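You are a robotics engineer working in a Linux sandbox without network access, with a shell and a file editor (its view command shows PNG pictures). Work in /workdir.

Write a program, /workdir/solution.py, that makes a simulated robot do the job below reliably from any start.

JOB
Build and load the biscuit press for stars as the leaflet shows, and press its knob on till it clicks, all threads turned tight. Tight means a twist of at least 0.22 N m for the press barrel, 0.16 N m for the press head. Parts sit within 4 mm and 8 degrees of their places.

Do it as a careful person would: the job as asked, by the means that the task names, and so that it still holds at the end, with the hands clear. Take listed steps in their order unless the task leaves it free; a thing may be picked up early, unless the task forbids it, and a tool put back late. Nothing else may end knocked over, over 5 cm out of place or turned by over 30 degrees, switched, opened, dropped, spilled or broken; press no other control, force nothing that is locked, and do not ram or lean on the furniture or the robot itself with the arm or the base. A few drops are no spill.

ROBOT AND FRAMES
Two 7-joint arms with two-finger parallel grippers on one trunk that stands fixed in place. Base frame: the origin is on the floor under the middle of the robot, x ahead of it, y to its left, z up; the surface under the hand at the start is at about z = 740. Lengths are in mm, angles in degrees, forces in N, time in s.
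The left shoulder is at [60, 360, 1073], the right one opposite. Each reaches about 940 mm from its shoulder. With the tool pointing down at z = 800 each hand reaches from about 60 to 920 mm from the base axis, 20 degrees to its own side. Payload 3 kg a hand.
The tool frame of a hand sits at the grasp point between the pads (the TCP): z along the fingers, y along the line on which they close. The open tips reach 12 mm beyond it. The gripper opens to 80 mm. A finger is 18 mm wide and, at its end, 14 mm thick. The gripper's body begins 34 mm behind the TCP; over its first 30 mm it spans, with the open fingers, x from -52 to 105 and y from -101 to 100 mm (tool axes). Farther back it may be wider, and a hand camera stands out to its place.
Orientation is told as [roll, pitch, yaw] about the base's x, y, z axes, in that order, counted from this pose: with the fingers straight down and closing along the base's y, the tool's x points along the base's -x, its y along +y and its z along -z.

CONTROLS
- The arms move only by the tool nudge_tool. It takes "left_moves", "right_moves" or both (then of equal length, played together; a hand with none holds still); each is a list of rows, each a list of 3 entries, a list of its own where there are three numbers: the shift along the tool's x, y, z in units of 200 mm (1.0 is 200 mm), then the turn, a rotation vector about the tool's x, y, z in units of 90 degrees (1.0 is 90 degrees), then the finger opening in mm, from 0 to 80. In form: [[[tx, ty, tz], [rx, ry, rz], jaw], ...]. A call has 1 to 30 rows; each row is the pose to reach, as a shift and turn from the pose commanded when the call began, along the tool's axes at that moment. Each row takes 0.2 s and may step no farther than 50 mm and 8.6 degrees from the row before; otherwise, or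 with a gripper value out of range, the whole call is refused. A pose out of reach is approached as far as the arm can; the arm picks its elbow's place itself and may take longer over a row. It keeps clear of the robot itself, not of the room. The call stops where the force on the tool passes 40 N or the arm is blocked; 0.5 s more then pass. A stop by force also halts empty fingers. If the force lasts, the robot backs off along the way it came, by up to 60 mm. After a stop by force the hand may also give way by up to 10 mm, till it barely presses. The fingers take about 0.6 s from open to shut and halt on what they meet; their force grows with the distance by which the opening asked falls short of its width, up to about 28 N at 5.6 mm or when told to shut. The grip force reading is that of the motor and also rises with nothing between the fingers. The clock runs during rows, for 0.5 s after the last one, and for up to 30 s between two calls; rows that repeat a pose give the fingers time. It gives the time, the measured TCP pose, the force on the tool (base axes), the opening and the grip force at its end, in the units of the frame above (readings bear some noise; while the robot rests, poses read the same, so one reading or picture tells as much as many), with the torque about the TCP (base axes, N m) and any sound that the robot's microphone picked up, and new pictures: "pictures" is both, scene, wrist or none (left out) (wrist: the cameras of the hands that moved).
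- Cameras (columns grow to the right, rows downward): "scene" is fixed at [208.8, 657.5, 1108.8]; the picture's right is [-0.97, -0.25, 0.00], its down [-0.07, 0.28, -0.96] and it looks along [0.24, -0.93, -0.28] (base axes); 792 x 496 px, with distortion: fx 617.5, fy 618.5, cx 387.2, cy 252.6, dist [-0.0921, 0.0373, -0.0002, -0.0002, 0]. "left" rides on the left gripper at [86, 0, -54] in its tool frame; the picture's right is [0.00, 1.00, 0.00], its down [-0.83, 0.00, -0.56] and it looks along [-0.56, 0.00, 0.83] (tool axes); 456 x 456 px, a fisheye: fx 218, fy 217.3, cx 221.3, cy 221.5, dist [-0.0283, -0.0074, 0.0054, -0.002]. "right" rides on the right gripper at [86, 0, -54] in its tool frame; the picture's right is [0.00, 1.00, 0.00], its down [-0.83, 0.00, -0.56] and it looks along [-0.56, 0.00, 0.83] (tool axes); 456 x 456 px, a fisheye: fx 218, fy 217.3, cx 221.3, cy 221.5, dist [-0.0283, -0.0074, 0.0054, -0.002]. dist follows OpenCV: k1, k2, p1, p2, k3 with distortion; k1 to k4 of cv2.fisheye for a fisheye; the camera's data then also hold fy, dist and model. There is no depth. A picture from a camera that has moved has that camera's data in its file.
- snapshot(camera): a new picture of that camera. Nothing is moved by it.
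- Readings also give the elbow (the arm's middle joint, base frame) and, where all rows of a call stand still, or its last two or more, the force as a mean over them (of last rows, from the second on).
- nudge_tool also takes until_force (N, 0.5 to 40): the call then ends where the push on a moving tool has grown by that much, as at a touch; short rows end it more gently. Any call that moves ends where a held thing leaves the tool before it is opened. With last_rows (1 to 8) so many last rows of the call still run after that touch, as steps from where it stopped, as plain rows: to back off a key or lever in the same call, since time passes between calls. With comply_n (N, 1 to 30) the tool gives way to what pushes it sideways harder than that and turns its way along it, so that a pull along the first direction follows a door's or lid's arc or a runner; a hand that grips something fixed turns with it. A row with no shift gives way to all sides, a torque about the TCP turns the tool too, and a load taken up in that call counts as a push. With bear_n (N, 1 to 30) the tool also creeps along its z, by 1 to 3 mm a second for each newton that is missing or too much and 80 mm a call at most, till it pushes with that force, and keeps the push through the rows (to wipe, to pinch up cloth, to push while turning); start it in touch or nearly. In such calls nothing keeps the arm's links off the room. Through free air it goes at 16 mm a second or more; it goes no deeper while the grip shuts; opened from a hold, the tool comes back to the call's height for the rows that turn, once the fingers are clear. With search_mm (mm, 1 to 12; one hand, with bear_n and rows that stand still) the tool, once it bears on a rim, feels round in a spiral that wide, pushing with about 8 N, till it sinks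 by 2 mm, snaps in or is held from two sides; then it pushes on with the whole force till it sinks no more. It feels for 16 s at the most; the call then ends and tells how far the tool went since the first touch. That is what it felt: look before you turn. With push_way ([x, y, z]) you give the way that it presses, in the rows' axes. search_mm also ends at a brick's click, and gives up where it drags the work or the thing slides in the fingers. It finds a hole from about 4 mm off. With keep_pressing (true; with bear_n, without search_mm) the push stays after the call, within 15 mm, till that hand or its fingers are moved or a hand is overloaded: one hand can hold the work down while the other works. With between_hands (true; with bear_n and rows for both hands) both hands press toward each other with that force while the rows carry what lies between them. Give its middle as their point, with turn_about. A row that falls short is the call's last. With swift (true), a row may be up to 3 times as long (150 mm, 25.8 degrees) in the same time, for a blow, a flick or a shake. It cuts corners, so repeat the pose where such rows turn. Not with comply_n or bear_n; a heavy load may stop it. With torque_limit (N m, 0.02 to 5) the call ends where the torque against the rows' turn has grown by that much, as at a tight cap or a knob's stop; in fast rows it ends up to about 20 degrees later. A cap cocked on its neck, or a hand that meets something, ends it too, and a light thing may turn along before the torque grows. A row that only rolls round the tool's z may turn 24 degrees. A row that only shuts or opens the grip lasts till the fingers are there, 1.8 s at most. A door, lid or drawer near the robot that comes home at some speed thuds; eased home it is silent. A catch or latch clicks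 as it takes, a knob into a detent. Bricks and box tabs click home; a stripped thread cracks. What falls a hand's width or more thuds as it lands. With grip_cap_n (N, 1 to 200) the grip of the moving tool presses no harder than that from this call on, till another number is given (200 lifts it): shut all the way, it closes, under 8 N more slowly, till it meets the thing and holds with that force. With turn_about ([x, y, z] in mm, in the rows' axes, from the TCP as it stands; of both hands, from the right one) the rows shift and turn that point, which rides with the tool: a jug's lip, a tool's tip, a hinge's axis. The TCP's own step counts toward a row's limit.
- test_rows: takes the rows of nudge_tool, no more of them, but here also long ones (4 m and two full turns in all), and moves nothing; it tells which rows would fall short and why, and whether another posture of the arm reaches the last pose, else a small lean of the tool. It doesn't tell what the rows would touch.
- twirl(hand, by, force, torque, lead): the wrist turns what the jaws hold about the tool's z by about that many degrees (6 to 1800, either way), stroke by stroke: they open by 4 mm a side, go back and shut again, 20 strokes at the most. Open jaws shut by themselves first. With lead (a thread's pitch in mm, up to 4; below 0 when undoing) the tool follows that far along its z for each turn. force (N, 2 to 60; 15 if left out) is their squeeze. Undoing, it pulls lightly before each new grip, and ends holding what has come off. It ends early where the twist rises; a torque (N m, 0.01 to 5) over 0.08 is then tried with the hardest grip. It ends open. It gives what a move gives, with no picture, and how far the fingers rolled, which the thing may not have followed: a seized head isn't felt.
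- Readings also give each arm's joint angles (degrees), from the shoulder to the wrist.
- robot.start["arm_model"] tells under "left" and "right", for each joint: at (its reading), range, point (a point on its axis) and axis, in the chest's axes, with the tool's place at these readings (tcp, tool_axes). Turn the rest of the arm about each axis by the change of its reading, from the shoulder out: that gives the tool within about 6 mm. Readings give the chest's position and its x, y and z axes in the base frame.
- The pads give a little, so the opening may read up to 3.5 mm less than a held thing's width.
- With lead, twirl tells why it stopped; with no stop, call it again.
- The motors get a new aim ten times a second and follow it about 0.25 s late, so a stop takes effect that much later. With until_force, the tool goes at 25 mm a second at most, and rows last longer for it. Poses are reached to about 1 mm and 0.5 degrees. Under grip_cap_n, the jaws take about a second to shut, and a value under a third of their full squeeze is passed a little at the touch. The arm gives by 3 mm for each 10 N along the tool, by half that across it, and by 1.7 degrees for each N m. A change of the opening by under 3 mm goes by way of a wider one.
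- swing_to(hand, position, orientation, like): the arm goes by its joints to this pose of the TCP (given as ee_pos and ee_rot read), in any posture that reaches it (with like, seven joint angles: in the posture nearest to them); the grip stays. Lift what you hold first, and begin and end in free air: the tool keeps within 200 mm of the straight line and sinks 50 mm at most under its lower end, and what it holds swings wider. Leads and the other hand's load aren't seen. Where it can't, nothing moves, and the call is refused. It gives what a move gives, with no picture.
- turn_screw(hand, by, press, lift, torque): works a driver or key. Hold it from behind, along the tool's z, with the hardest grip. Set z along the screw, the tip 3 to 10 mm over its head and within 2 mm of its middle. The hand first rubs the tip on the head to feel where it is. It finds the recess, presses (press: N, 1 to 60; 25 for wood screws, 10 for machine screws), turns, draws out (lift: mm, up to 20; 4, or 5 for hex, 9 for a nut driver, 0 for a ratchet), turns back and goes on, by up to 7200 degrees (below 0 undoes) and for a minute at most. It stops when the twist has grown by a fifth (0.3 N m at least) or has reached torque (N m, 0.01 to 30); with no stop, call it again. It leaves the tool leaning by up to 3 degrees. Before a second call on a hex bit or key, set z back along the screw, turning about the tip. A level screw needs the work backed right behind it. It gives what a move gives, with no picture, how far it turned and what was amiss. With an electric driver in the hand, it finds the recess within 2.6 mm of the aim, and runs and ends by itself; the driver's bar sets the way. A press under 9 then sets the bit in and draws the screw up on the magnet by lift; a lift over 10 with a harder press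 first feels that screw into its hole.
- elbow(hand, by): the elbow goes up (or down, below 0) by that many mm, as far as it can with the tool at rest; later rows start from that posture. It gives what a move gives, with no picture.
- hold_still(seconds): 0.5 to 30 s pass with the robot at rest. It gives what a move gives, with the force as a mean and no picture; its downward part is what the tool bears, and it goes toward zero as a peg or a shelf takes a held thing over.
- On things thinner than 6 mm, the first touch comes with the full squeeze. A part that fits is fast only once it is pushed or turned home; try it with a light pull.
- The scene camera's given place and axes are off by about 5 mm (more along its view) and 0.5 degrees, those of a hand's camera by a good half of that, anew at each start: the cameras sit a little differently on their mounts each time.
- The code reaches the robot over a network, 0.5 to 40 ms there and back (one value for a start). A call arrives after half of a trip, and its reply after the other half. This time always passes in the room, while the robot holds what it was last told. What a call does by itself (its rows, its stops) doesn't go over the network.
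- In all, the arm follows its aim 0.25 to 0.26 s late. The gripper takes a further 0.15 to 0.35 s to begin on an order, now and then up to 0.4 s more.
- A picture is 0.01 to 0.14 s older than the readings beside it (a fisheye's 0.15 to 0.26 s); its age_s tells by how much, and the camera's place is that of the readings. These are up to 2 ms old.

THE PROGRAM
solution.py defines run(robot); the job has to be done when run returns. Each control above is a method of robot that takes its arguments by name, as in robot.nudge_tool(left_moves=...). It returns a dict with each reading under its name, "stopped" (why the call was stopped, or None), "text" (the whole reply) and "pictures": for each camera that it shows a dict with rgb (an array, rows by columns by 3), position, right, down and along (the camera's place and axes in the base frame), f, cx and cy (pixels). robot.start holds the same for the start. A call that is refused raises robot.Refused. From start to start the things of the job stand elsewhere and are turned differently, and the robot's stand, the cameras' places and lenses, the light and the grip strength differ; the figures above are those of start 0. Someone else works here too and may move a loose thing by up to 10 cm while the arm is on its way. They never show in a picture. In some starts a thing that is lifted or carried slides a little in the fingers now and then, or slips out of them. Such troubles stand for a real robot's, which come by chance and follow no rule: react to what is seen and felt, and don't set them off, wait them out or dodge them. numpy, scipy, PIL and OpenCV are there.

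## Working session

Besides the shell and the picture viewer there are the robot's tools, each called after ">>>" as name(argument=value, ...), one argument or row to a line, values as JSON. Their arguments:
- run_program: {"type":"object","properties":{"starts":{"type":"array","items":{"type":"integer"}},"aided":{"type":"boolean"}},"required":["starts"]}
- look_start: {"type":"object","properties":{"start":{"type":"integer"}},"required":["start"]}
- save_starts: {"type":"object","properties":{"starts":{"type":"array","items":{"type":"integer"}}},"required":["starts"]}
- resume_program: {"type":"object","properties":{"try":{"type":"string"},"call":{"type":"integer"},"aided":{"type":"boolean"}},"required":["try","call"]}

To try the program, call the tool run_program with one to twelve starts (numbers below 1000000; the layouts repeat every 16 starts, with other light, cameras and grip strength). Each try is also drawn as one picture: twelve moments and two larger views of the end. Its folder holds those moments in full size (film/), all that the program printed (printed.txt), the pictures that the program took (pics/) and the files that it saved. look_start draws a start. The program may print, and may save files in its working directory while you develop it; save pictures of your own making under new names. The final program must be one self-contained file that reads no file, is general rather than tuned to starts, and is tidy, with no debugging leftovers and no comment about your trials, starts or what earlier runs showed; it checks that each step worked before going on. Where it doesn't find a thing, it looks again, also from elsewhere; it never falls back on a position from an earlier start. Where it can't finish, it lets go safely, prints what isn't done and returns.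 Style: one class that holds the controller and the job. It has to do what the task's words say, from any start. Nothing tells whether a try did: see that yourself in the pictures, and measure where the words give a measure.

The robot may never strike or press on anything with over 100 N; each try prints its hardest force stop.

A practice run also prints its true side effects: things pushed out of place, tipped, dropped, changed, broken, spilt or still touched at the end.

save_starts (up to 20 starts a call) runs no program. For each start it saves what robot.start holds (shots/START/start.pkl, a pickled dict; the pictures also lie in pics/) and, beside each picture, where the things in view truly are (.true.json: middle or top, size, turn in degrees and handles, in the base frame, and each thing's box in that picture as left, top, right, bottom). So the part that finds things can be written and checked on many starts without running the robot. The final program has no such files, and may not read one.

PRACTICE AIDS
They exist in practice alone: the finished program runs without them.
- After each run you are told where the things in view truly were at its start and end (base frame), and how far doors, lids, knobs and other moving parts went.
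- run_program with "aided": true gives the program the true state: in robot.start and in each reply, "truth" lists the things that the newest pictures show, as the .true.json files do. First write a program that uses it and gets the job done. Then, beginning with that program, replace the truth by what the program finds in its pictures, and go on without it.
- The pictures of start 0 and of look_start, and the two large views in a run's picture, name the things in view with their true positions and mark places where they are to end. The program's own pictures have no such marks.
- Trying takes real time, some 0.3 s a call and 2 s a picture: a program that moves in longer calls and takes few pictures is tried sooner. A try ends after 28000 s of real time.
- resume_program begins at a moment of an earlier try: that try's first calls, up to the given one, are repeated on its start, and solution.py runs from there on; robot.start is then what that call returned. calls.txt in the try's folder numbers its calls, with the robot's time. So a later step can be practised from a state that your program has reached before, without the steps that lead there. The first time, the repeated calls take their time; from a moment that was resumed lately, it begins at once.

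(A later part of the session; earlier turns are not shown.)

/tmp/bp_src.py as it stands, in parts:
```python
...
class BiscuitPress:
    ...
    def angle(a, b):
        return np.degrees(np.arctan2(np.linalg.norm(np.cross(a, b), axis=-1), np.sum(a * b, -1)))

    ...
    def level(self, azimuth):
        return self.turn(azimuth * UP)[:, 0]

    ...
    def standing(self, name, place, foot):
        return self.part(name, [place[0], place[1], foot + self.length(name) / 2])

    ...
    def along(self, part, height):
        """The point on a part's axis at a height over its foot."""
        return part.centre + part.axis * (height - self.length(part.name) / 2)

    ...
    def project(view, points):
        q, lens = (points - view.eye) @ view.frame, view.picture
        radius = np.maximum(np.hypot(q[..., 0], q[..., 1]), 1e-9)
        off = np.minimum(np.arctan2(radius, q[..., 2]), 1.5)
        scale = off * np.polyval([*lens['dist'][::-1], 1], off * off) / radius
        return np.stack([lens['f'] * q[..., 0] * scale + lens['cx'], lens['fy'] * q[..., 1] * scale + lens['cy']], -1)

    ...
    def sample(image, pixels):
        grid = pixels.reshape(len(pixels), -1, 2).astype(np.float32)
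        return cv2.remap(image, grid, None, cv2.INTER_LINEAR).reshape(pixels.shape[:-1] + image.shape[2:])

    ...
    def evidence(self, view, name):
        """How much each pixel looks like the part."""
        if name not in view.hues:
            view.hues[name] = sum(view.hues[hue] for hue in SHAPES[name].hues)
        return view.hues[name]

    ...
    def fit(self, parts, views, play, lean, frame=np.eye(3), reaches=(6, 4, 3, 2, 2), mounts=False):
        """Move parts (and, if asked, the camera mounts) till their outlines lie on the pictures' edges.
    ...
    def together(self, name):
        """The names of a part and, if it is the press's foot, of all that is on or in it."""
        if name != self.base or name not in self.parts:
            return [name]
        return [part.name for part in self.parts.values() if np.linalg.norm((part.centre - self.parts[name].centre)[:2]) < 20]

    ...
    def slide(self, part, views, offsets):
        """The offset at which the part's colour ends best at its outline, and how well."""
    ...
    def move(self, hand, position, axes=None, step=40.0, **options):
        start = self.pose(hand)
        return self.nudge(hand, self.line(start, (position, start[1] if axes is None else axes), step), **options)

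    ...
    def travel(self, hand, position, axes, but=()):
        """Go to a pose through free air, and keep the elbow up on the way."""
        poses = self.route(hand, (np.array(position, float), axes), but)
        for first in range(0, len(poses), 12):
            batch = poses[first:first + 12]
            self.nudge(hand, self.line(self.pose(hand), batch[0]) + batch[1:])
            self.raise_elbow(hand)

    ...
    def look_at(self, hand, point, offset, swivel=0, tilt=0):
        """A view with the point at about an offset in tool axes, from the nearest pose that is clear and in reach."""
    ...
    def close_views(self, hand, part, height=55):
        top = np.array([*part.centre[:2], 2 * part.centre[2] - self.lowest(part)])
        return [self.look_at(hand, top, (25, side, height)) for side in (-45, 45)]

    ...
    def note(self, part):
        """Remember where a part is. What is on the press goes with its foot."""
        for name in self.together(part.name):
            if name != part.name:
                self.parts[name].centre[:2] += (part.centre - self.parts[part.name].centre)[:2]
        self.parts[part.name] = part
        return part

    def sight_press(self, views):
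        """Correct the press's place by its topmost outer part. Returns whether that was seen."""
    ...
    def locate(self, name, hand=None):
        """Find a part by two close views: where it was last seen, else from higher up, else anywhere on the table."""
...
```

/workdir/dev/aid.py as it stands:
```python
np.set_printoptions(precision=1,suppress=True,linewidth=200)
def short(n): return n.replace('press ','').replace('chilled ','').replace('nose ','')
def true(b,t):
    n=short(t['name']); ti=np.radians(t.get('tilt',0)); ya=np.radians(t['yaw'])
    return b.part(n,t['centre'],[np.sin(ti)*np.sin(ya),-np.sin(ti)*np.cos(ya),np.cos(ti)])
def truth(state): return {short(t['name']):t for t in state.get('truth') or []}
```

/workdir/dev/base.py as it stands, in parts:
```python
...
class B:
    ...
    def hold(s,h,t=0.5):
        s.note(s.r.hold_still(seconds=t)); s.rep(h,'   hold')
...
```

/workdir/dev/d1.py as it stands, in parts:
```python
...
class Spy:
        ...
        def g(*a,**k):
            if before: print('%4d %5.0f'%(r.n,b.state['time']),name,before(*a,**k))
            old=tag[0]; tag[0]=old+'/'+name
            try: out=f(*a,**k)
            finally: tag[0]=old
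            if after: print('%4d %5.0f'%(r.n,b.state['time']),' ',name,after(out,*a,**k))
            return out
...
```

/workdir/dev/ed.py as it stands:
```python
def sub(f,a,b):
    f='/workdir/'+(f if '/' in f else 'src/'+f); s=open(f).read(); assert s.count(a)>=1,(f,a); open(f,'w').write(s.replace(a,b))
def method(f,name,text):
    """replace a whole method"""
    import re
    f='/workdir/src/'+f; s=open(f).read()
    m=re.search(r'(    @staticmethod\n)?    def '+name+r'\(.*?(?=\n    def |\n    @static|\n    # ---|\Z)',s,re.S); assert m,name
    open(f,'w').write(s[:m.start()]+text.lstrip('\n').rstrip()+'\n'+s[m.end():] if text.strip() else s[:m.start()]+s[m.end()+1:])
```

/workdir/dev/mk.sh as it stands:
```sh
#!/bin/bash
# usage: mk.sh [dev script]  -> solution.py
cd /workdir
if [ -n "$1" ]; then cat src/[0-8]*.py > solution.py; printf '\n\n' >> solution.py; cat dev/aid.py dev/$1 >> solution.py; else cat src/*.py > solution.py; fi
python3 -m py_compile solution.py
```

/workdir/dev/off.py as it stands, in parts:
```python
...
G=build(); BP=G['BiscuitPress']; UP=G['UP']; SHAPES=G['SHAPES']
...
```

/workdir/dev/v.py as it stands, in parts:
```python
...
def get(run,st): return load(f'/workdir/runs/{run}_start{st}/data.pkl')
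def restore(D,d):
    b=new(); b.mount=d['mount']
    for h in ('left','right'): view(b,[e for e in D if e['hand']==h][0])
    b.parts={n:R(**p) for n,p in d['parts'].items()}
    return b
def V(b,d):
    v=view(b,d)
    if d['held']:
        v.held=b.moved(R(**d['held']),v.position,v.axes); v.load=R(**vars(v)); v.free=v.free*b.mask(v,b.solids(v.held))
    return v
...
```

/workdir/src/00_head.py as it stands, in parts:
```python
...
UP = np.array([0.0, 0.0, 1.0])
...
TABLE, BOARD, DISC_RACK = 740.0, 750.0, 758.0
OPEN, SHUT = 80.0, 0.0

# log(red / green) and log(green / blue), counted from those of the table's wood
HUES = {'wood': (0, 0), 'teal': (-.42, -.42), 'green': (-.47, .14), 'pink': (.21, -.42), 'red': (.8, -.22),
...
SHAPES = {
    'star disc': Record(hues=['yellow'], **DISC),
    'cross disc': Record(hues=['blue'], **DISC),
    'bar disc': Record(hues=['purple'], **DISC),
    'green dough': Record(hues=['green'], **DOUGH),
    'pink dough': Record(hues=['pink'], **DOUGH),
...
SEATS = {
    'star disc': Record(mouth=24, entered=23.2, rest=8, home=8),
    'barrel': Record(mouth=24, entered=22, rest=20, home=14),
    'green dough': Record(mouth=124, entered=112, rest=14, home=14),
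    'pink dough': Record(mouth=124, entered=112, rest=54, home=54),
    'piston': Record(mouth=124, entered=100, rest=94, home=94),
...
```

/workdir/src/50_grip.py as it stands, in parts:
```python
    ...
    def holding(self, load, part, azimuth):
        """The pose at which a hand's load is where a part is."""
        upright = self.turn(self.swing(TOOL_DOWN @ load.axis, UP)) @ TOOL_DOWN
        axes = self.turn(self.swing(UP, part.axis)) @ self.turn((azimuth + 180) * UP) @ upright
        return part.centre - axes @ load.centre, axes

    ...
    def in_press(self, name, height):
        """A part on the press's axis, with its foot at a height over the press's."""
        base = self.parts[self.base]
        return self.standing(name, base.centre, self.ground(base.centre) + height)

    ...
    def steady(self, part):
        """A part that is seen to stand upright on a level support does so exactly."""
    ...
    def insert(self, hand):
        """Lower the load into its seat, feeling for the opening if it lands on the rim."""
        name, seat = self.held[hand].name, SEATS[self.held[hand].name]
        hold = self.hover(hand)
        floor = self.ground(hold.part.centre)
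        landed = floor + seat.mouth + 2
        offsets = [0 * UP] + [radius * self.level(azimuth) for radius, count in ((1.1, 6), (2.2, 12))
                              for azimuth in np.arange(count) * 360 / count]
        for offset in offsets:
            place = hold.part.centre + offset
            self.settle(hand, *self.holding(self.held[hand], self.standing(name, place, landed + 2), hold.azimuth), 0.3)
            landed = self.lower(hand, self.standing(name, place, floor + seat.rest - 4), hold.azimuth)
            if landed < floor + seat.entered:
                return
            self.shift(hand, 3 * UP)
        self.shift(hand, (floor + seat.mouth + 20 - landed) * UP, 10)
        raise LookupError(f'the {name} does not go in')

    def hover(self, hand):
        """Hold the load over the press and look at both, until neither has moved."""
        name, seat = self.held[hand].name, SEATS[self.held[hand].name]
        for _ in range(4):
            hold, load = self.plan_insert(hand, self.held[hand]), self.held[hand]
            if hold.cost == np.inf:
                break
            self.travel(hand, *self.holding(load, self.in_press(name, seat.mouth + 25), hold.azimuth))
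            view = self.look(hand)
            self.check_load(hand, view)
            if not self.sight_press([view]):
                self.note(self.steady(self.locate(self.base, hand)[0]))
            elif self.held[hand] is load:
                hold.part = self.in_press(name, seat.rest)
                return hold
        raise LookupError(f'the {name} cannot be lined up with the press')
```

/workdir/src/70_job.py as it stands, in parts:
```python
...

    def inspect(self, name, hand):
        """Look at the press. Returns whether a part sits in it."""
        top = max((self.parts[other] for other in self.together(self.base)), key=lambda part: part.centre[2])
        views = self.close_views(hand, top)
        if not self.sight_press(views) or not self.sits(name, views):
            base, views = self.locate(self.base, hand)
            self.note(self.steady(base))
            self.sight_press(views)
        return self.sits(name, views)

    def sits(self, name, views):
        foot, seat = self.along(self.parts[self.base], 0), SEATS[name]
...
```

>>> run_program(
  starts=[0],
  aided=true,
)

```text
start 0: the program ran to its end; ended at 623 s after 352 calls; force stops 0; side effects: press head is still touched; picture: runs/025_start0/film.png
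truly, at the start (base frame, mm): nose ring middle [560.0, -15.0, 752.0], turned -135.0 degrees; star disc middle [389.0, 113.0, 761.0], turned 89.0 degrees; chilled green dough middle [353.0, -66.0, 760.0], turned -157.0 degrees; chilled pink dough middle [566.0, -98.0, 760.0], turned 84.0 degrees; press piston middle [427.0, -403.0, 798.0], turned -54.0 degrees; press barrel middle [628.0, -392.0, 795.0], turned -143.0 degrees; press head middle [441.0, -196.0, 753.0], turned -172.0 degrees; press knob middle [601.0, -174.0, 755.0], turned -96.0 degrees; parts board middle [480.0, -335.0, 745.0], turned -90.0 degrees; bar disc middle [569.0, 111.0, 761.0], turned 89.0 degrees; cross disc middle [479.0, 112.0, 761.0], turned 89.0 degrees; press leaflet middle [775.0, -92.0, 873.0], turned -91.0 degrees; disc board middle [480.0, 154.0, 749.0], turned -91.0 degrees
truly, at the end (base frame, mm): nose ring middle [558.0, -10.0, 752.0], turned -70.0 degrees; star disc middle [557.0, -10.0, 751.0], turned 172.0 degrees; chilled green dough middle [559.0, -10.0, 774.0], turned -175.0 degrees; chilled pink dough middle [557.0, -11.0, 814.0], turned 63.0 degrees; press piston middle [558.0, -11.0, 882.0], turned -4.0 degrees; press barrel middle [558.0, -10.0, 809.0], turned -55.0 degrees; press head middle [613.0, -24.0, 904.0], turned 133.0 degrees; press knob middle [601.0, -174.0, 755.0], turned -96.0 degrees; press leaflet middle [775.0, -92.0, 873.0], turned -91.0 degrees; bar disc middle [569.0, 111.0, 761.0], turned 89.0 degrees; cross disc middle [479.0, 112.0, 761.0], turned 89.0 degrees; disc board middle [480.0, 154.0, 749.0], turned -91.0 degrees; parts board middle [480.0, -335.0, 745.0], turned -90.0 degrees
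[ 1.5  1.7 -0.3] t1/0 m0.38 diff [-1.   0.4  0.8]
       sight body [0.1 0.  0. ] 0.51
 254   432   hover right c5 az220 slant0 w53 press [-0.8  0.8  0. ] t0/0
 260   441   lower foot 100.3 aim err [1.5 0.1] F[ 0.  -0.3 -0.1] M[-4.  0. -1.]
       sight body [-0.1  0.2 -0. ] 0.42
       sits [-0.3 -1. ] -0.4 1 0.35
       sits [-0.3 -1. ] -0.4 1 0.35
 267   449   inspect pink dough True press [-0.9  1.   0. ] t0/0 truth ([557.0, -11.0, 814.0], 0)
 267   449 add PISTON
 271   456   locate piston [ 426.4 -401.4  799. ] m0.51 [-0.6  1.6  1. ] t1/0
 271   456   plan_pick right c14 az170 slant15 w34
 279   480   grasp right c14 az170 slant15 w34 w10.8
       load expected [-0.3 -0.8 -1. ] t0/0 seen [-0.  -0.3 -0.1] t2/0 m0.51 diff [-0.3  0.2 -1. ]
       sight body [-0.1 -0.1  0. ] 0.45
 284   487   hover right c0 az220 slant15 w24 press [-1.   0.8  0. ] t0/0
 291   498   lower foot 92.8 aim err [1.4 0. ] F[ 0.7 -1.2 -0.9] M[-5.  7. -1.]
       sight body [ 0.3  0.1 -0. ] 0.49
       sits [-0.  -0.6] -0.3 0 0.18
 302   511   locate body [557.5  -8.8 801.5] m0.44 [-0.6  0.9 -0.5] t0/0
       sight body [ 0.1  0.1 -0. ] 0.42
       sits [-0.2 -0.9] -0.2 0 0.18
 302   511   inspect piston False press [-0.4  1.2  0. ] t0/0 truth ([558.0, -11.0, 882.0], 0)
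 302   511 add HEAD
 307   521   locate head [ 440.9 -194.4  752.9] m0.61 [-0.1  1.6 -0.1] t1/0
 307   521   plan_pick right c68 az270 slant45 w80
 317   554   grasp right c68 az270 slant45 w80 w57.0
       load expected [ 1.3  0.1 -0.4] t0/0 seen [-0.1  1.5 -0.7] t0/0 m0.62 diff [1.  0.8 1.5]
       sight body [0. 0. 0.] 0.0
 328   575   locate body [557.3  -8.7 801.1] m0.41 [-0.9  1.1 -0.9] t0/0
       load expected [ 1.5 -0.6 -0. ] t0/0 seen [ 0.1  0.9 -0.4] t0/0 m0.61 diff [1.  0.9 1.6]
       sight body [0. 0. 0.] 0.0
 336   592   locate body [557.3  -9.1 801.6] m0.44 [-0.6  0.6 -0.4] t0/0
       load expected [ 0.8 -0.6  0.2] t0/0 seen [-0.2  0.5 -0.2] t0/0 m0.63 diff [0.7 0.8 1.2]
       sight body [0. 0. 0.] 0.0
 344   608   locate body [557.3  -9.1 801.3] m0.42 [-0.8  0.6 -0.7] t0/0
       load expected [ 0.7 -0.   0. ] t0/0 seen [-0.5  1.5 -0.6] t0/0 m0.61 diff [0.7 1.  1.6]
       sight body [0. 0. 0.] 0.0
 352   624   locate body [557.1  -8.9 801.2] m0.44 [-1.2  1.  -0.8] t0/0
line 1298, in run | line 1222, in work | line 1158, in add | line 950, in insert | line 980, in hover | raise LookupError(f'the {name} cannot be lined up with the press') | LookupError: the head cannot be lined up with the press
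```

```bash
cd /workdir && sed -n 20,62p runs/025_start0/printed.txt | cut -c1-150; cd dev; python3 v.py 025 0 | tr ' ' '\n' | tail -32 | tr '\n' ' '
```

```text
       sight ring [-0.5 -0.6  0. ] 0.46
 102   179   hover right c0 az210 slant0 w62 press [-0.9  1.1  0. ] t0/0
 108   185   lower foot 19.9 aim err [0.1 0.2] F[-0.1  0.  -0.2] M[ 2.  4. -3.]
       sight barrel [-1.2  1.2 -0. ] 0.3
       sits [-0.9 -1.6] 5.4 3 0.39
       sits [-0.9 -1.6] 5.4 3 0.39
 115   193   inspect barrel True press [-0.1  1.2  0. ] t0/0 truth ([558.0, -12.0, 815.0], 0)
 115   193 screw_barrel 
 122   205   grasp  w48.8
 125   211   stroke 325->195 went 130 z857.4 F[2.7 0.7 8.1] Mz 0.05 -0.01
 133   225   stroke 325->195 went 130 z856.7 F[ 0.9 -0.3  7.3] Mz -0.02 -0.02
 141   239   stroke 325->195 went 130 z856.0 F[ 2.2 -1.   9.1] Mz -0.02 0.02
 151   256   stroke 325->195 went 130 z855.0 F[0.7 1.8 9.8] Mz 0.02 0.02
 160   271   stroke 325->195 went 130 z854.0 F[ 0.  -0.1  7.2] Mz 0.02 0.00
 171   288   stroke 325->195 went 130 z852.7 F[-0.4 -1.   9.8] Mz 0.02 -0.04
 171   288   workplace [557.9 -10.8 802. ]
 187   312   grasp left c4 az-85 slant75 w80 w57.1
 188   313   stroke 320->318 went 1 z922.2 F[ 0.7 -1.  -1.8] Mz 0.23 -0.22
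 189   314   stroke 319->317 went 2 z922.2 F[ 0.5 -0.7 -1.9] Mz 0.24 -0.32
 190   315   stroke 317->316 went 2 z922.1 F[-1.3  0.  -1.2] Mz 0.33 -0.35
 191   316   stroke 315->314 went 1 z922.4 F[-0.5 -0.1 -2. ] Mz 0.40 -0.39
 191   316   tighten turned 6
 195   325 set_down 
       load expected [-0.3  0.1 -0.8] t0/0 seen [-0.3  1.3 -0. ] t1/0 m0.47 diff [-0.3 -0.4 -0.8]
       load expected [-0.6  0.3  0.4] t0/1 seen [-0.3  1.6  1.1] t1/1 m0.48 diff [-0.2 -0.5 -0.7]
 206   337 add GREEN DOUGH
 211   344   locate green dough [352.7 -64.6 759.6] m0.82 [-0.3  1.4 -0.4] t1/0
 211   344   plan_pick right c18 az230 slant15 w63
 221   376   grasp right c18 az230 slant15 w63 w40.0
       load expected [ 0.6  0.3 -0.1] t0/0 seen [ 0.4  0.8 -0.5] t2/0 m0.49 diff [-0.2  0.6  0.4]
       sight body [-0.5  1.   0. ] 0.47
 225   382   hover right c7 az210 slant15 w53 press [-0.8  0.4  0. ] t0/0
 231   391   lower foot 102.6 aim err [-0.6  0.5] F[ 1.4 -0.4  0.2] M[-3. -4.  2.]
   !! 233 heard: thud
       sight body [-0.1  0.4 -0. ] 0.44
       sits [ 0.2 -0.7] 0.6 4 0.21
       sits [ 0.2 -0.7] 0.6 4 0.21
 238   399   inspect green dough True press [-0.9  0.8  0. ] t0/0 truth ([559.0, -10.0, 774.0], 0)
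 238   399 add PINK DOUGH
 242   404   locate pink dough [565.7 -96.4 759.9] m0.67 [-0.3  1.6 -0.1] t1/0
 242   404   plan_pick right c18 az240 slant0 w63
 250   426   grasp right c18 az240 slant0 w63 w40.2
       load expected [1.1 0.7 0.5] t0/0 seen [ 1.5  1.7 -0.3] t1/0 m0.38 diff [-1.   0.4  0.8]
240:locateR 242:locateR 244:graspR 251:addR 254:hoverR 265:inspectR 267:inspectR 269:locateR 271:locateR 273:graspR 280:addR 284:hoverR 296:inspectR 298:inspectR 300:locateR 302:locateR 305:locateR 307:locateR 310:graspR 318:addR 323:hoverR 326:locateR 328:locateR 331:hoverR 334:locateR 336:locateR 339:hoverR 342:locateR 344:locateR 347:hoverR 350:locateR 352:locateR 
```

```bash
cd /workdir/dev && python3 v.py 025 0 238:green_dough:228 267:pink_dough:228 298:piston:228 284:held:228 323 318:held:228
```

```text
(no output)
```

View /tmp/o.png

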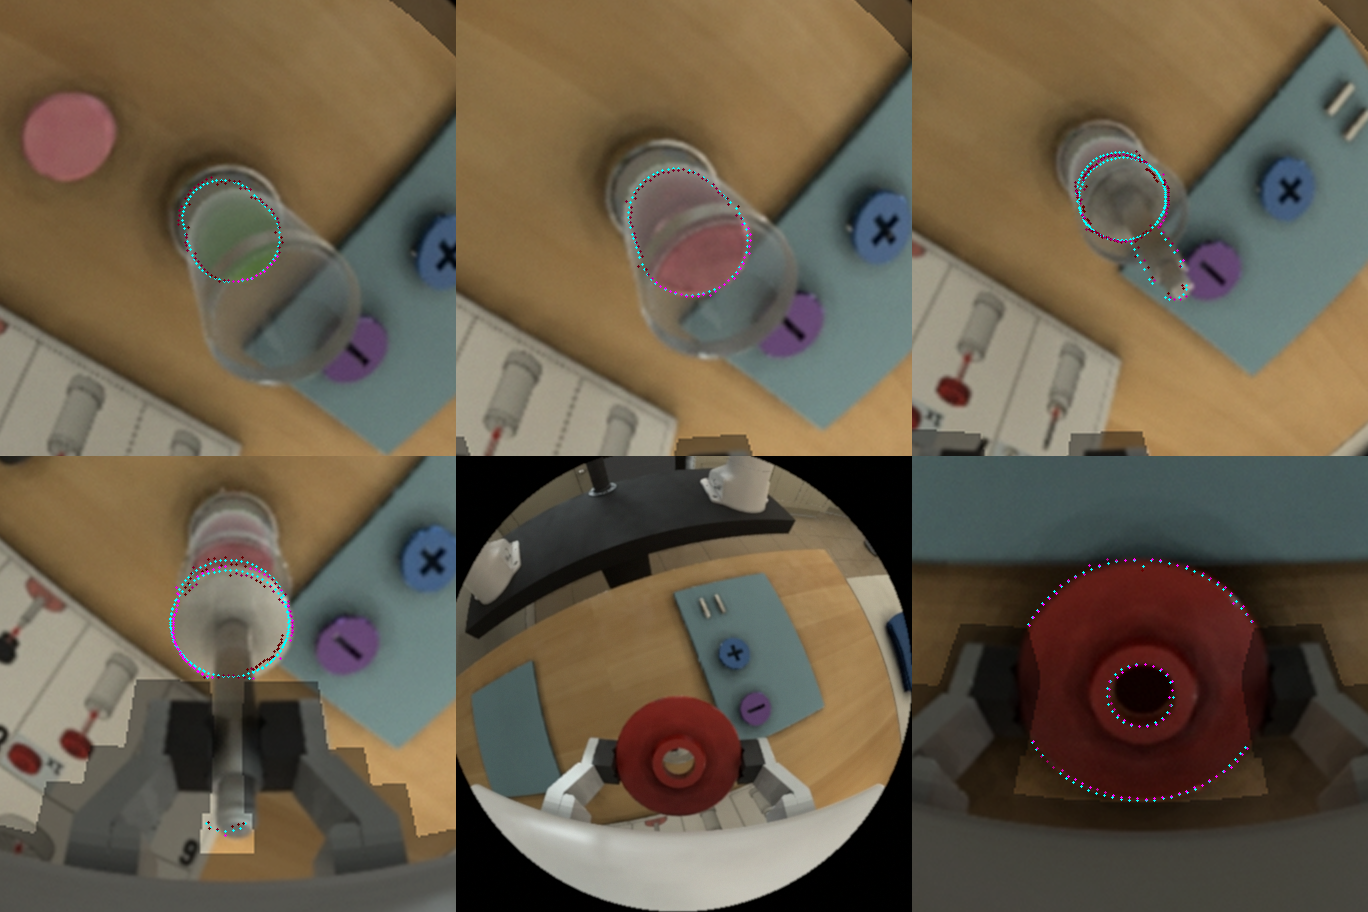

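```bash
cd /workdir/dev && cat > t14.py <<'EOF'
from v import *
D=get('025',0); g=lambda n:[d for d in D if d['n']==n][0]
ins=[d['n'] for d in D if d['tag'].endswith('inspect')]; print(ins)
for name,ns in (('star disc',ins[0:2]),('green dough',(236,238)),('pink dough',(265,267))):
    b=restore(D,g(ns[1])); C=[V(b,g(n)) for n in ns]; base=b.parts.get('body') or b.parts['ring']; seat=G['SEATS'][name]
    p=b.standing(name,base.centre,740+seat.rest)
    print(name,' '.join('%d:%.2f'%(z,b.slide(p,C,np.array([[0,0,z]]))[0]) for z in np.arange(-8,seat.mouth-seat.rest+8,4 if 'disc' in name else 8)))
EOF
python3 t14.py
```

```text
[80, 82, 113, 115, 236, 238, 265, 267, 296, 298]
star disc -8:0.14 -4:0.29 0:0.53 4:0.63 8:0.55 12:0.45 16:0.40 20:0.34
green dough -8:-0.03 0:0.16 8:0.05 16:0.00 24:0.00 32:0.00 40:0.00 48:0.00 56:0.00 64:0.00 72:0.00 80:0.01 88:0.01 96:0.01 104:0.01 112:0.01
pink dough -8:0.23 0:0.40 8:0.14 16:0.10 24:0.11 32:0.10 40:0.05 48:-0.01 56:-0.02 64:0.02 72:0.09
```

```bash
cd /workdir/dev && python3 - <<'EOF'
from ed import *
method('70_job.py','inspect','''
    def inspect(self, name, hand):
        """Look at the press. Returns whether a part sits in it."""
        top = max((self.parts[other] for other in self.together(self.base)), key=lambda part: part.centre[2])
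        views = self.close_views(hand, top)
        if not self.sight_press(views):
            base, views = self.locate(self.base, hand)
            self.note(self.steady(base))
            self.sight_press(views)
        return self.shows_inside(name, views) if SEATS[name].inner else self.shows_on_top(name, views)
''')
method('70_job.py','sits','''
    def shows_inside(self, name, views):
        """Whether a part's colour fills the press when seen from above, and shows no higher than its seat from aside."""
        seat, part = SEATS[name], self.in_press(name, SEATS[name].rest)
        above = self.look_at(views[0].hand, self.along(part, seat.mouth - seat.rest), (86, 0, 60))
        face = self.along(part, SHAPES[name].pieces[0][2]) + [16 * self.level(azimuth) for azimuth in range(0, 360, 15)]
        colour = self.evidence(above, name) + above.hues['dark'] * (name == 'piston')
        _, seen = self.slide(part, views, np.outer(np.arange(0, seat.mouth - seat.rest + 8, 2), UP))
        print('       inside %.2f %.0f' % (self.sample(colour, self.project(above, face)).mean(), seen.centre[2] - part.centre[2]))
        return self.sample(colour, self.project(above, face)).mean() > 0.55 and (
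            name == 'piston' or seen.centre[2] < part.centre[2] + 8)

    def shows_on_top(self, name, views):
        seat = SEATS[name]
        fits = [self.fit([self.in_press(name, height)], views, 4, 6, reaches=(4, 3, 2, 2))[0] for height in {seat.rest, seat.home}]
        seen = max(fits, key=lambda part: part.match)
        *aside, over = seen.centre - self.in_press(name, seat.home).centre
        print('       on top', np.round(aside, 1), round(over, 1), round(self.angle(seen.axis, UP)), round(seen.match, 2))
        return seen.match > 0.2 and np.hypot(*aside) < 4 and self.angle(seen.axis, UP) < 8 and -3 < over < seat.rest - seat.home + 3
''')
import re
f='/workdir/src/00_head.py'; s=open(f).read()
s=re.sub(r"('(?:star disc|green dough|pink dough|piston)': Record\()mouth",r"\1inner=True, mouth",s)
s=re.sub(r"('(?:barrel|head|knob)': Record\()mouth",r"\1inner=False, mouth",s)
open(f,'w').write(s)
sub('50_grip.py',"            self.travel(hand, *self.holding(load, self.in_press(name, seat.mouth + 25), hold.azimuth))\n",
'''            position, axes = self.holding(load, self.in_press(name, seat.mouth + 25), hold.azimuth)
            ahead = (position + axes @ CAMERA - hold.part.centre) @ self.level(hold.azimuth)
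            self.travel(hand, position - (abs(ahead) < 65) * (ahead + 65) * self.level(hold.azimuth), axes)
''')
sub('50_grip.py',"        landed = floor + seat.mouth + 2\n","        landed = floor + seat.mouth + 2\n        self.move(hand, *self.holding(self.held[hand], self.in_press(name, seat.mouth + 25), hold.azimuth))\n")
sub('00_head.py',"OPEN, SHUT = 80.0, 0.0\n","OPEN, SHUT = 80.0, 0.0\nCAMERA = np.array([86.0, 0.0, -54.0])\n")
EOF
./mk.sh d1.py
```

```text
(no output)
```

>>> run_program(
  starts=[0],
  aided=true,
)

```text
start 0: the program ran to its end; ended at 846 s after 510 calls; force stops 0; side effects: none; picture: runs/026_start0/film.png
truly, at the start (base frame, mm): nose ring middle [560.0, -15.0, 752.0], turned -135.0 degrees; star disc middle [389.0, 113.0, 761.0], turned 89.0 degrees; chilled green dough middle [353.0, -66.0, 760.0], turned -157.0 degrees; chilled pink dough middle [566.0, -98.0, 760.0], turned 84.0 degrees; press piston middle [427.0, -403.0, 798.0], turned -54.0 degrees; press barrel middle [628.0, -392.0, 795.0], turned -143.0 degrees; press head middle [441.0, -196.0, 753.0], turned -172.0 degrees; press knob middle [601.0, -174.0, 755.0], turned -96.0 degrees; parts board middle [480.0, -335.0, 745.0], turned -90.0 degrees; bar disc middle [569.0, 111.0, 761.0], turned 89.0 degrees; cross disc middle [479.0, 112.0, 761.0], turned 89.0 degrees; press leaflet middle [775.0, -92.0, 873.0], turned -91.0 degrees; disc board middle [480.0, 154.0, 749.0], turned -91.0 degrees
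truly, at the end (base frame, mm): nose ring middle [560.0, -13.0, 752.0], turned -72.0 degrees; star disc middle [561.0, -13.0, 751.0], turned 172.0 degrees; chilled green dough middle [559.0, -13.0, 774.0], turned -178.0 degrees; chilled pink dough middle [560.0, -11.0, 814.0], turned 163.0 degrees; press piston middle [560.0, -12.0, 882.0], turned -13.0 degrees; press barrel middle [560.0, -13.0, 809.0], turned -57.0 degrees; press head middle [560.0, -13.0, 865.0], turned 80.0 degrees; press knob middle [560.0, -12.0, 934.0], turned -106.0 degrees; parts board middle [480.0, -335.0, 745.0], turned -90.0 degrees; disc board middle [480.0, 154.0, 749.0], turned -91.0 degrees; cross disc middle [479.0, 112.0, 761.0], turned 89.0 degrees; bar disc middle [569.0, 111.0, 761.0], turned 89.0 degrees
, 882.0], 0)
 330   529 add HEAD
 335   537   locate head [ 440.8 -194.5  752.8] m0.62 [-0.2  1.5 -0.2] t2/0
 335   537   plan_pick right c68 az270 slant45 w80
 345   566   grasp right c68 az270 slant45 w80 w56.7
       load expected [ 1.  -0.9  0.7] t0/0 seen [ 0.2 -0.3  2.6] t12/0 m0.32 diff [ 2.   0.3 -0.7]
       sight body [ 0.1 -0.3  0. ] 0.51
 351   577   hover right c25 az160 slant45 w70 press [-0.7  0.6  0. ] t0/0
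 360   593   lower foot 123.8 aim err [-0.3  1.4] F[ 0.3 -0.1  1.5] M[-3. -1.  1.]
 367   599   lower foot 118.3 aim err [-0.2 -0.5] F[ 0.7 -0.6 -0.3] M[0. 1. 5.]
       sight head [-0.3  0.1 -0. ] 0.45
       on top [ 0.3 -0. ] 5.1 2 0.53
 375   610   inspect head True press [-0.   0.8  0. ] t0/0 truth ([561.0, -13.0, 871.0], 0)
 375   610 screw_head 
 388   630   grasp left c24 az-85 slant88 w80 w48.7
 398   644   grasp  w56.9
 401   652   stroke 175->65 went 110 z873.5 F[ 2.1 -4.7  2.8] Mz 0.03 0.02
 411   669   stroke 175->65 went 110 z872.5 F[ 1.5 -2.4  3.7] Mz -0.01 -0.08
 422   687   stroke 175->65 went 110 z871.4 F[ 1.  -2.1  2.2] Mz 0.04 -0.04
 430   703   stroke 174->65 went 110 z871.0 F[ 0.  -3.3  6.5] Mz -0.02 -0.04
 441   721   stroke 175->65 went 111 z870.4 F[ 1.1 -4.7  3.7] Mz 0.06 -0.04
 452   740   stroke 174->65 went 110 z869.4 F[-1.9 -5.1  4.8] Mz -0.04 -0.03
 463   756   stroke 174->65 went 49 z868.1 F[-0.3 -0.8 -0.1] Mz -0.29 0.29
 464   757   stroke 126->124 went 1 z868.4 F[-2.1 -3.4  0.3] Mz 0.20 -0.24
 465   758   stroke 125->123 went 2 z868.4 F[-0.5  1.3  2.1] Mz 0.23 -0.21
 466   758   stroke 123->122 went 1 z868.4 F[-2.4 -0.8  3.8] Mz 0.31 -0.28
 467   759   stroke 122->121 went 2 z868.4 F[-1.9  0.5  3. ] Mz 0.29 -0.30
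 468   760   stroke 120->119 went 2 z868.4 F[-2.4 -0.8  2.4] Mz 0.30 -0.32
 468   760   tighten turned 716
 472   767 add KNOB
 481   785   locate knob [ 601.1 -172.2  754.6] m0.47 [ 0.1  1.8 -0.4] t4/0
 481   785   plan_pick right c21 az220 slant0 w58
 491   821   grasp right c21 az220 slant0 w58 w35.2
       load expected [0.9 0.2 0.3] t0/0 seen [-2.  -1.4  3.7] t3/0 m0.15 diff [ 3.4  0.1 -3.4]
       sight head [-0.7  0.5 -0. ] 0.5
 495   827   hover right c2 az210 slant0 w48 press [-0.7  1.2  0. ] t0/0
   !! 502 heard: snap
 502   834   lower foot 179.0 aim err [0.  0.6] F[ 0.7 -0.3  0.4] M[-13.  -6.   3.]
 502   834 press_home 
       sight head [-0.   0.2 -0. ] 0.45
       on top [-0.3  0.6] -0.4 1 0.5
 509   842   inspect knob True press [0.2 1.5 0. ] t0/0 truth ([560.0, -12.0, 934.0], 0)
```

```bash
cd /workdir && ls && ls src dev runs | head -120 && wc -l src/*.py && cat dev/mk.sh
```

```text
__pycache__
dev
pics
runs
shots
solution.py
src
start0
tmp
dev:
aid.py
base.py
c1.py
c2.py
cam.py
cls.py
col.py
d1.py
data.py
e1.py
e2.py
e3.py
e4.py
e5.py
e6.py
e7.py
ed.py
kin.py
lay.py
m1.py
mk.sh
off.py
r1.py
t1.py
t10.py
t11.py
t12.py
t13.py
t14.py
t2.py
t3.py
t4.py
t5.py
t6.py
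t7.py
t8.py
t9.py
v.py

runs:
002_start0
003_start0
004_start0
005_start0
006_start0
007_start0
008_start0
009_start0
010_start0
010_start16
010_start32
010_start48
011_start0
012_start0
013_start0
014_start0
015_start0
016_start1
016_start2
016_start3
016_start4
017_start2
018_start1
018_start2
018_start5
018_start7
018_start8
018_start9
019_start0
020_start0
021_start0
022_start0
023_start0
024_start0
025_start0
026_start0

src:
00_head.py
05_init.py
10_geo.py
20_vis.py
22_find.py
30_arm.py
40_look.py
50_grip.py
60_screw.py
70_job.py
   72 src/00_head.py
   11 src/05_init.py
   78 src/10_geo.py
  172 src/20_vis.py
  126 src/22_find.py
  200 src/30_arm.py
  117 src/40_look.py
  208 src/50_grip.py
  122 src/60_screw.py
  131 src/70_job.py
 1237 total
#!/bin/bash
# usage: mk.sh [dev script]  -> solution.py
cd /workdir
if [ -n "$1" ]; then cat src/[0-8]*.py > solution.py; printf '\n\n' >> solution.py; cat dev/aid.py dev/$1 >> solution.py; else cat src/*.py > solution.py; fi
python3 -m py_compile solution.py
```

```bash
cd /workdir && cat src/00_head.py src/05_init.py src/10_geo.py
```

```text
"""Build and load the biscuit press for stars, as its leaflet shows.

Lengths are in mm, angles in degrees, forces in N and twists in N m. Every
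part is a stack of round pieces, found by matching its outline in the pictures
of the hand cameras. A solid is (centre, frame, size, rounding), with size
(radius, half length) for a cylinder and three half edges for a box.
"""
from itertools import product
from types import SimpleNamespace as Record

import cv2
import numpy as np
from scipy import ndimage
from scipy.spatial.transform import Rotation

UP = np.array([0.0, 0.0, 1.0])
TOOL_DOWN = np.diag([-1.0, 1.0, -1.0])
HANDS = {'left': 1, 'right': -1}
TABLE, BOARD, DISC_RACK = 740.0, 750.0, 758.0
OPEN, SHUT = 80.0, 0.0
CAMERA = np.array([86.0, 0.0, -54.0])

# log(red / green) and log(green / blue), counted from those of the table's wood
HUES = {'wood': (0, 0), 'teal': (-.42, -.42), 'green': (-.47, .14), 'pink': (.21, -.42), 'red': (.8, -.22),
        'yellow': (.03, .7), 'blue': (-.64, -.76), 'purple': (.1, -.92), 'pale': (-.19, -.32)}

# pieces: (radius, bottom, top, rounding); rims: (radius, height, the end it is seen from);
# tilts: how the part can come to rest; grips: (height over the foot, depth beyond the TCP), the best first;
# slant: the best angle between the fingers and the part's axis
DISC = dict(pieces=[(24.5, 0, 6, 2)], rims=[], tilts=[0], grips=[(4.5, 10.5)], slant=0)
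DOUGH = dict(pieces=[(20.5, 0, 40, 3.6)], rims=[], tilts=[0, 90], grips=[(31, 5)], slant=0)
SHAPES = {
    'star disc': Record(hues=['yellow'], **DISC),
    'cross disc': Record(hues=['blue'], **DISC),
    'bar disc': Record(hues=['purple'], **DISC),
    'green dough': Record(hues=['green'], **DOUGH),
    'pink dough': Record(hues=['pink'], **DOUGH),
    'head': Record(hues=['red'], pieces=[(29, 0, 18, 1), (11, 18, 26, 1)], rims=[(6.7, 26, 1), (25.5, 0, -1)],
                   tilts=[0, 90, 156, 180], grips=[(13.3, 4.4), (9, 4)], slant=45),
    'knob': Record(hues=['dark'], pieces=[(12, 0, 16, .5), (18, 16, 26, 1.5), (13, 24, 30, 3)], rims=[],
                   tilts=[0, 70, 125, 180], grips=[(21, 4), (21, 8)], slant=0),
    'barrel': Record(hues=['pale'], pieces=[(25, 0, 110, .5)], rims=[],
                     tilts=[0, 90], grips=[(97, 2), (75, 5), (50, 5)], slant=0),
    'piston': Record(hues=['pale'], pieces=[(21, 0, 12, .5), (6, 12, 85, .5), (4, 85, 97, .5)], rims=[(21, 12, 1)],
                     tilts=[0, 100], grips=[(74, 2), (55, 7)], slant=0),
    'ring': Record(hues=['pale'], pieces=[(29, 0, 24, .5)], rims=[(29, 24, 1)],
                   tilts=[0], grips=[(17, 3)], slant=0),
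    'body': Record(hues=['pale', 'green', 'pink', 'yellow'], pieces=[(29, 0, 24, .5), (25, 24, 124, .5)],
                   rims=[(29, 24, 1), (25, 124, 1)], tilts=[0, 90], grips=[(111, 2), (85, 5)], slant=0),
}

# The leaflet's order. Heights of a part's foot over the press's: where it is above all that it could meet,
# below which it has surely entered, where it comes to rest, and where it ends when screwed or pressed home.
SEATS = {
    'star disc': Record(inner=True, mouth=24, entered=23.2, rest=8, home=8),
    'barrel': Record(inner=False, mouth=24, entered=22, rest=20, home=14),
    'green dough': Record(inner=True, mouth=124, entered=112, rest=14, home=14),
    'pink dough': Record(inner=True, mouth=124, entered=112, rest=54, home=54),
    'piston': Record(inner=True, mouth=124, entered=100, rest=94, home=94),
    'head': Record(inner=False, mouth=191, entered=121, rest=118, home=112),
    'knob': Record(inner=False, mouth=191, entered=186, rest=179, home=179),
}
PITCH = 3.0
TWISTS = {'barrel': 0.36, 'head': 0.30}
LEAFLET = Record(width=420, length=328, lean=36)
CELL = 4.0
GRID = np.stack(np.meshgrid(np.arange(240, 1300, CELL), np.arange(-900, 760, CELL), indexing='ij'), -1)


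class BiscuitPress:
    """The controller of both arms, and the job."""

    def __init__(self, robot):
        self.robot, self.state = robot, robot.start
        self.jaws = dict.fromkeys(HANDS, OPEN)
        self.held = dict.fromkeys(HANDS)
        self.mount = {hand: np.zeros(6) for hand in HANDS}
        self.wood = {}
        self.parts, self.base = {}, 'ring'
        self.table, self.leaflet = None, []
        self.room = [self.box([-2000, -2000, 0], [2000, 2000, TABLE])]
        self.body_points = self.surface_points(self.body_solids(), 12)

    # ------------------------------------------------------------ geometry

    @staticmethod
    def unit(v):
        return v / np.maximum(np.linalg.norm(v, axis=-1, keepdims=True), 1e-9)

    @staticmethod
    def turn(degrees):
        """The rotation matrix of a rotation vector."""
        return Rotation.from_rotvec(degrees, degrees=True).as_matrix()

    @staticmethod
    def angle(a, b):
        return np.degrees(np.arctan2(np.linalg.norm(np.cross(a, b), axis=-1), np.sum(a * b, -1)))

    def swing(self, a, b):
        """The shortest rotation vector that takes direction a to b."""
        return self.unit(np.cross(a, b) + 1e-7 * np.cross(a, [1, 2, 0])) * self.angle(a, b)

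    def level(self, azimuth):
        return self.turn(azimuth * UP)[:, 0]

    def aim(self, azimuth, tilt):
        """Tool axes with the fingers tilted towards an azimuth; the camera is on top if tilt > 0."""
        return self.turn((azimuth + 180) * UP) @ self.turn([0, tilt, 0]) @ TOOL_DOWN

    @staticmethod
    def length(name):
        return SHAPES[name].pieces[-1][2]

    def part(self, name, centre, axis=UP):
        return Record(name=name, centre=np.array(centre, float), axis=self.unit(np.array(axis, float)))

    def standing(self, name, place, foot):
        return self.part(name, [place[0], place[1], foot + self.length(name) / 2])

    def moved(self, part, position, axes):
        """A part given in a frame, told in that frame's parent."""
        return self.part(part.name, position + axes @ part.centre, axes @ part.axis)

    def relative(self, part, position, axes):
        return self.moved(part, -axes.T @ position, axes.T)

    def along(self, part, height):
        """The point on a part's axis at a height over its foot."""
        return part.centre + part.axis * (height - self.length(part.name) / 2)

    def lowest(self, part):
        slant = np.hypot(*part.axis[:2])
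        return min(self.along(part, end)[2] - (radius - edge) * slant - edge
                   for radius, bottom, top, edge in SHAPES[part.name].pieces for end in (bottom + edge, top - edge))

    def solids(self, part):
        frame = self.turn(self.swing(UP, part.axis))
        return [(self.along(part, (bottom + top) / 2), frame, np.array([radius, (top - bottom) / 2]), edge)
                for radius, bottom, top, edge in SHAPES[part.name].pieces]

    @staticmethod
    def box(low, high, frame=np.eye(3), origin=0.0):
        low, high = np.array(low, float), np.array(high, float)
        return origin + frame @ (low + high) / 2, frame, np.abs(high - low) / 2, 0.0

    @staticmethod
    def placed(solids, position, axes):
        return [(position + axes @ centre, axes @ frame, size, edge) for centre, frame, size, edge in solids]

    @staticmethod
    def distance(solids, points):
        """The signed distance of each point from the nearest solid."""
        nearest = np.full(points.shape[:-1], 1e4)
        for centre, frame, size, edge in solids:
            q = np.abs((points - centre) @ frame)
            if len(size) == 2:
                q = np.stack([np.hypot(q[..., 0], q[..., 1]), q[..., 2]], -1)
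            q = q - size + edge
            nearest = np.minimum(nearest, np.linalg.norm(np.maximum(q, 0), axis=-1) + np.minimum(q.max(-1), 0) - edge)
        return nearest
```

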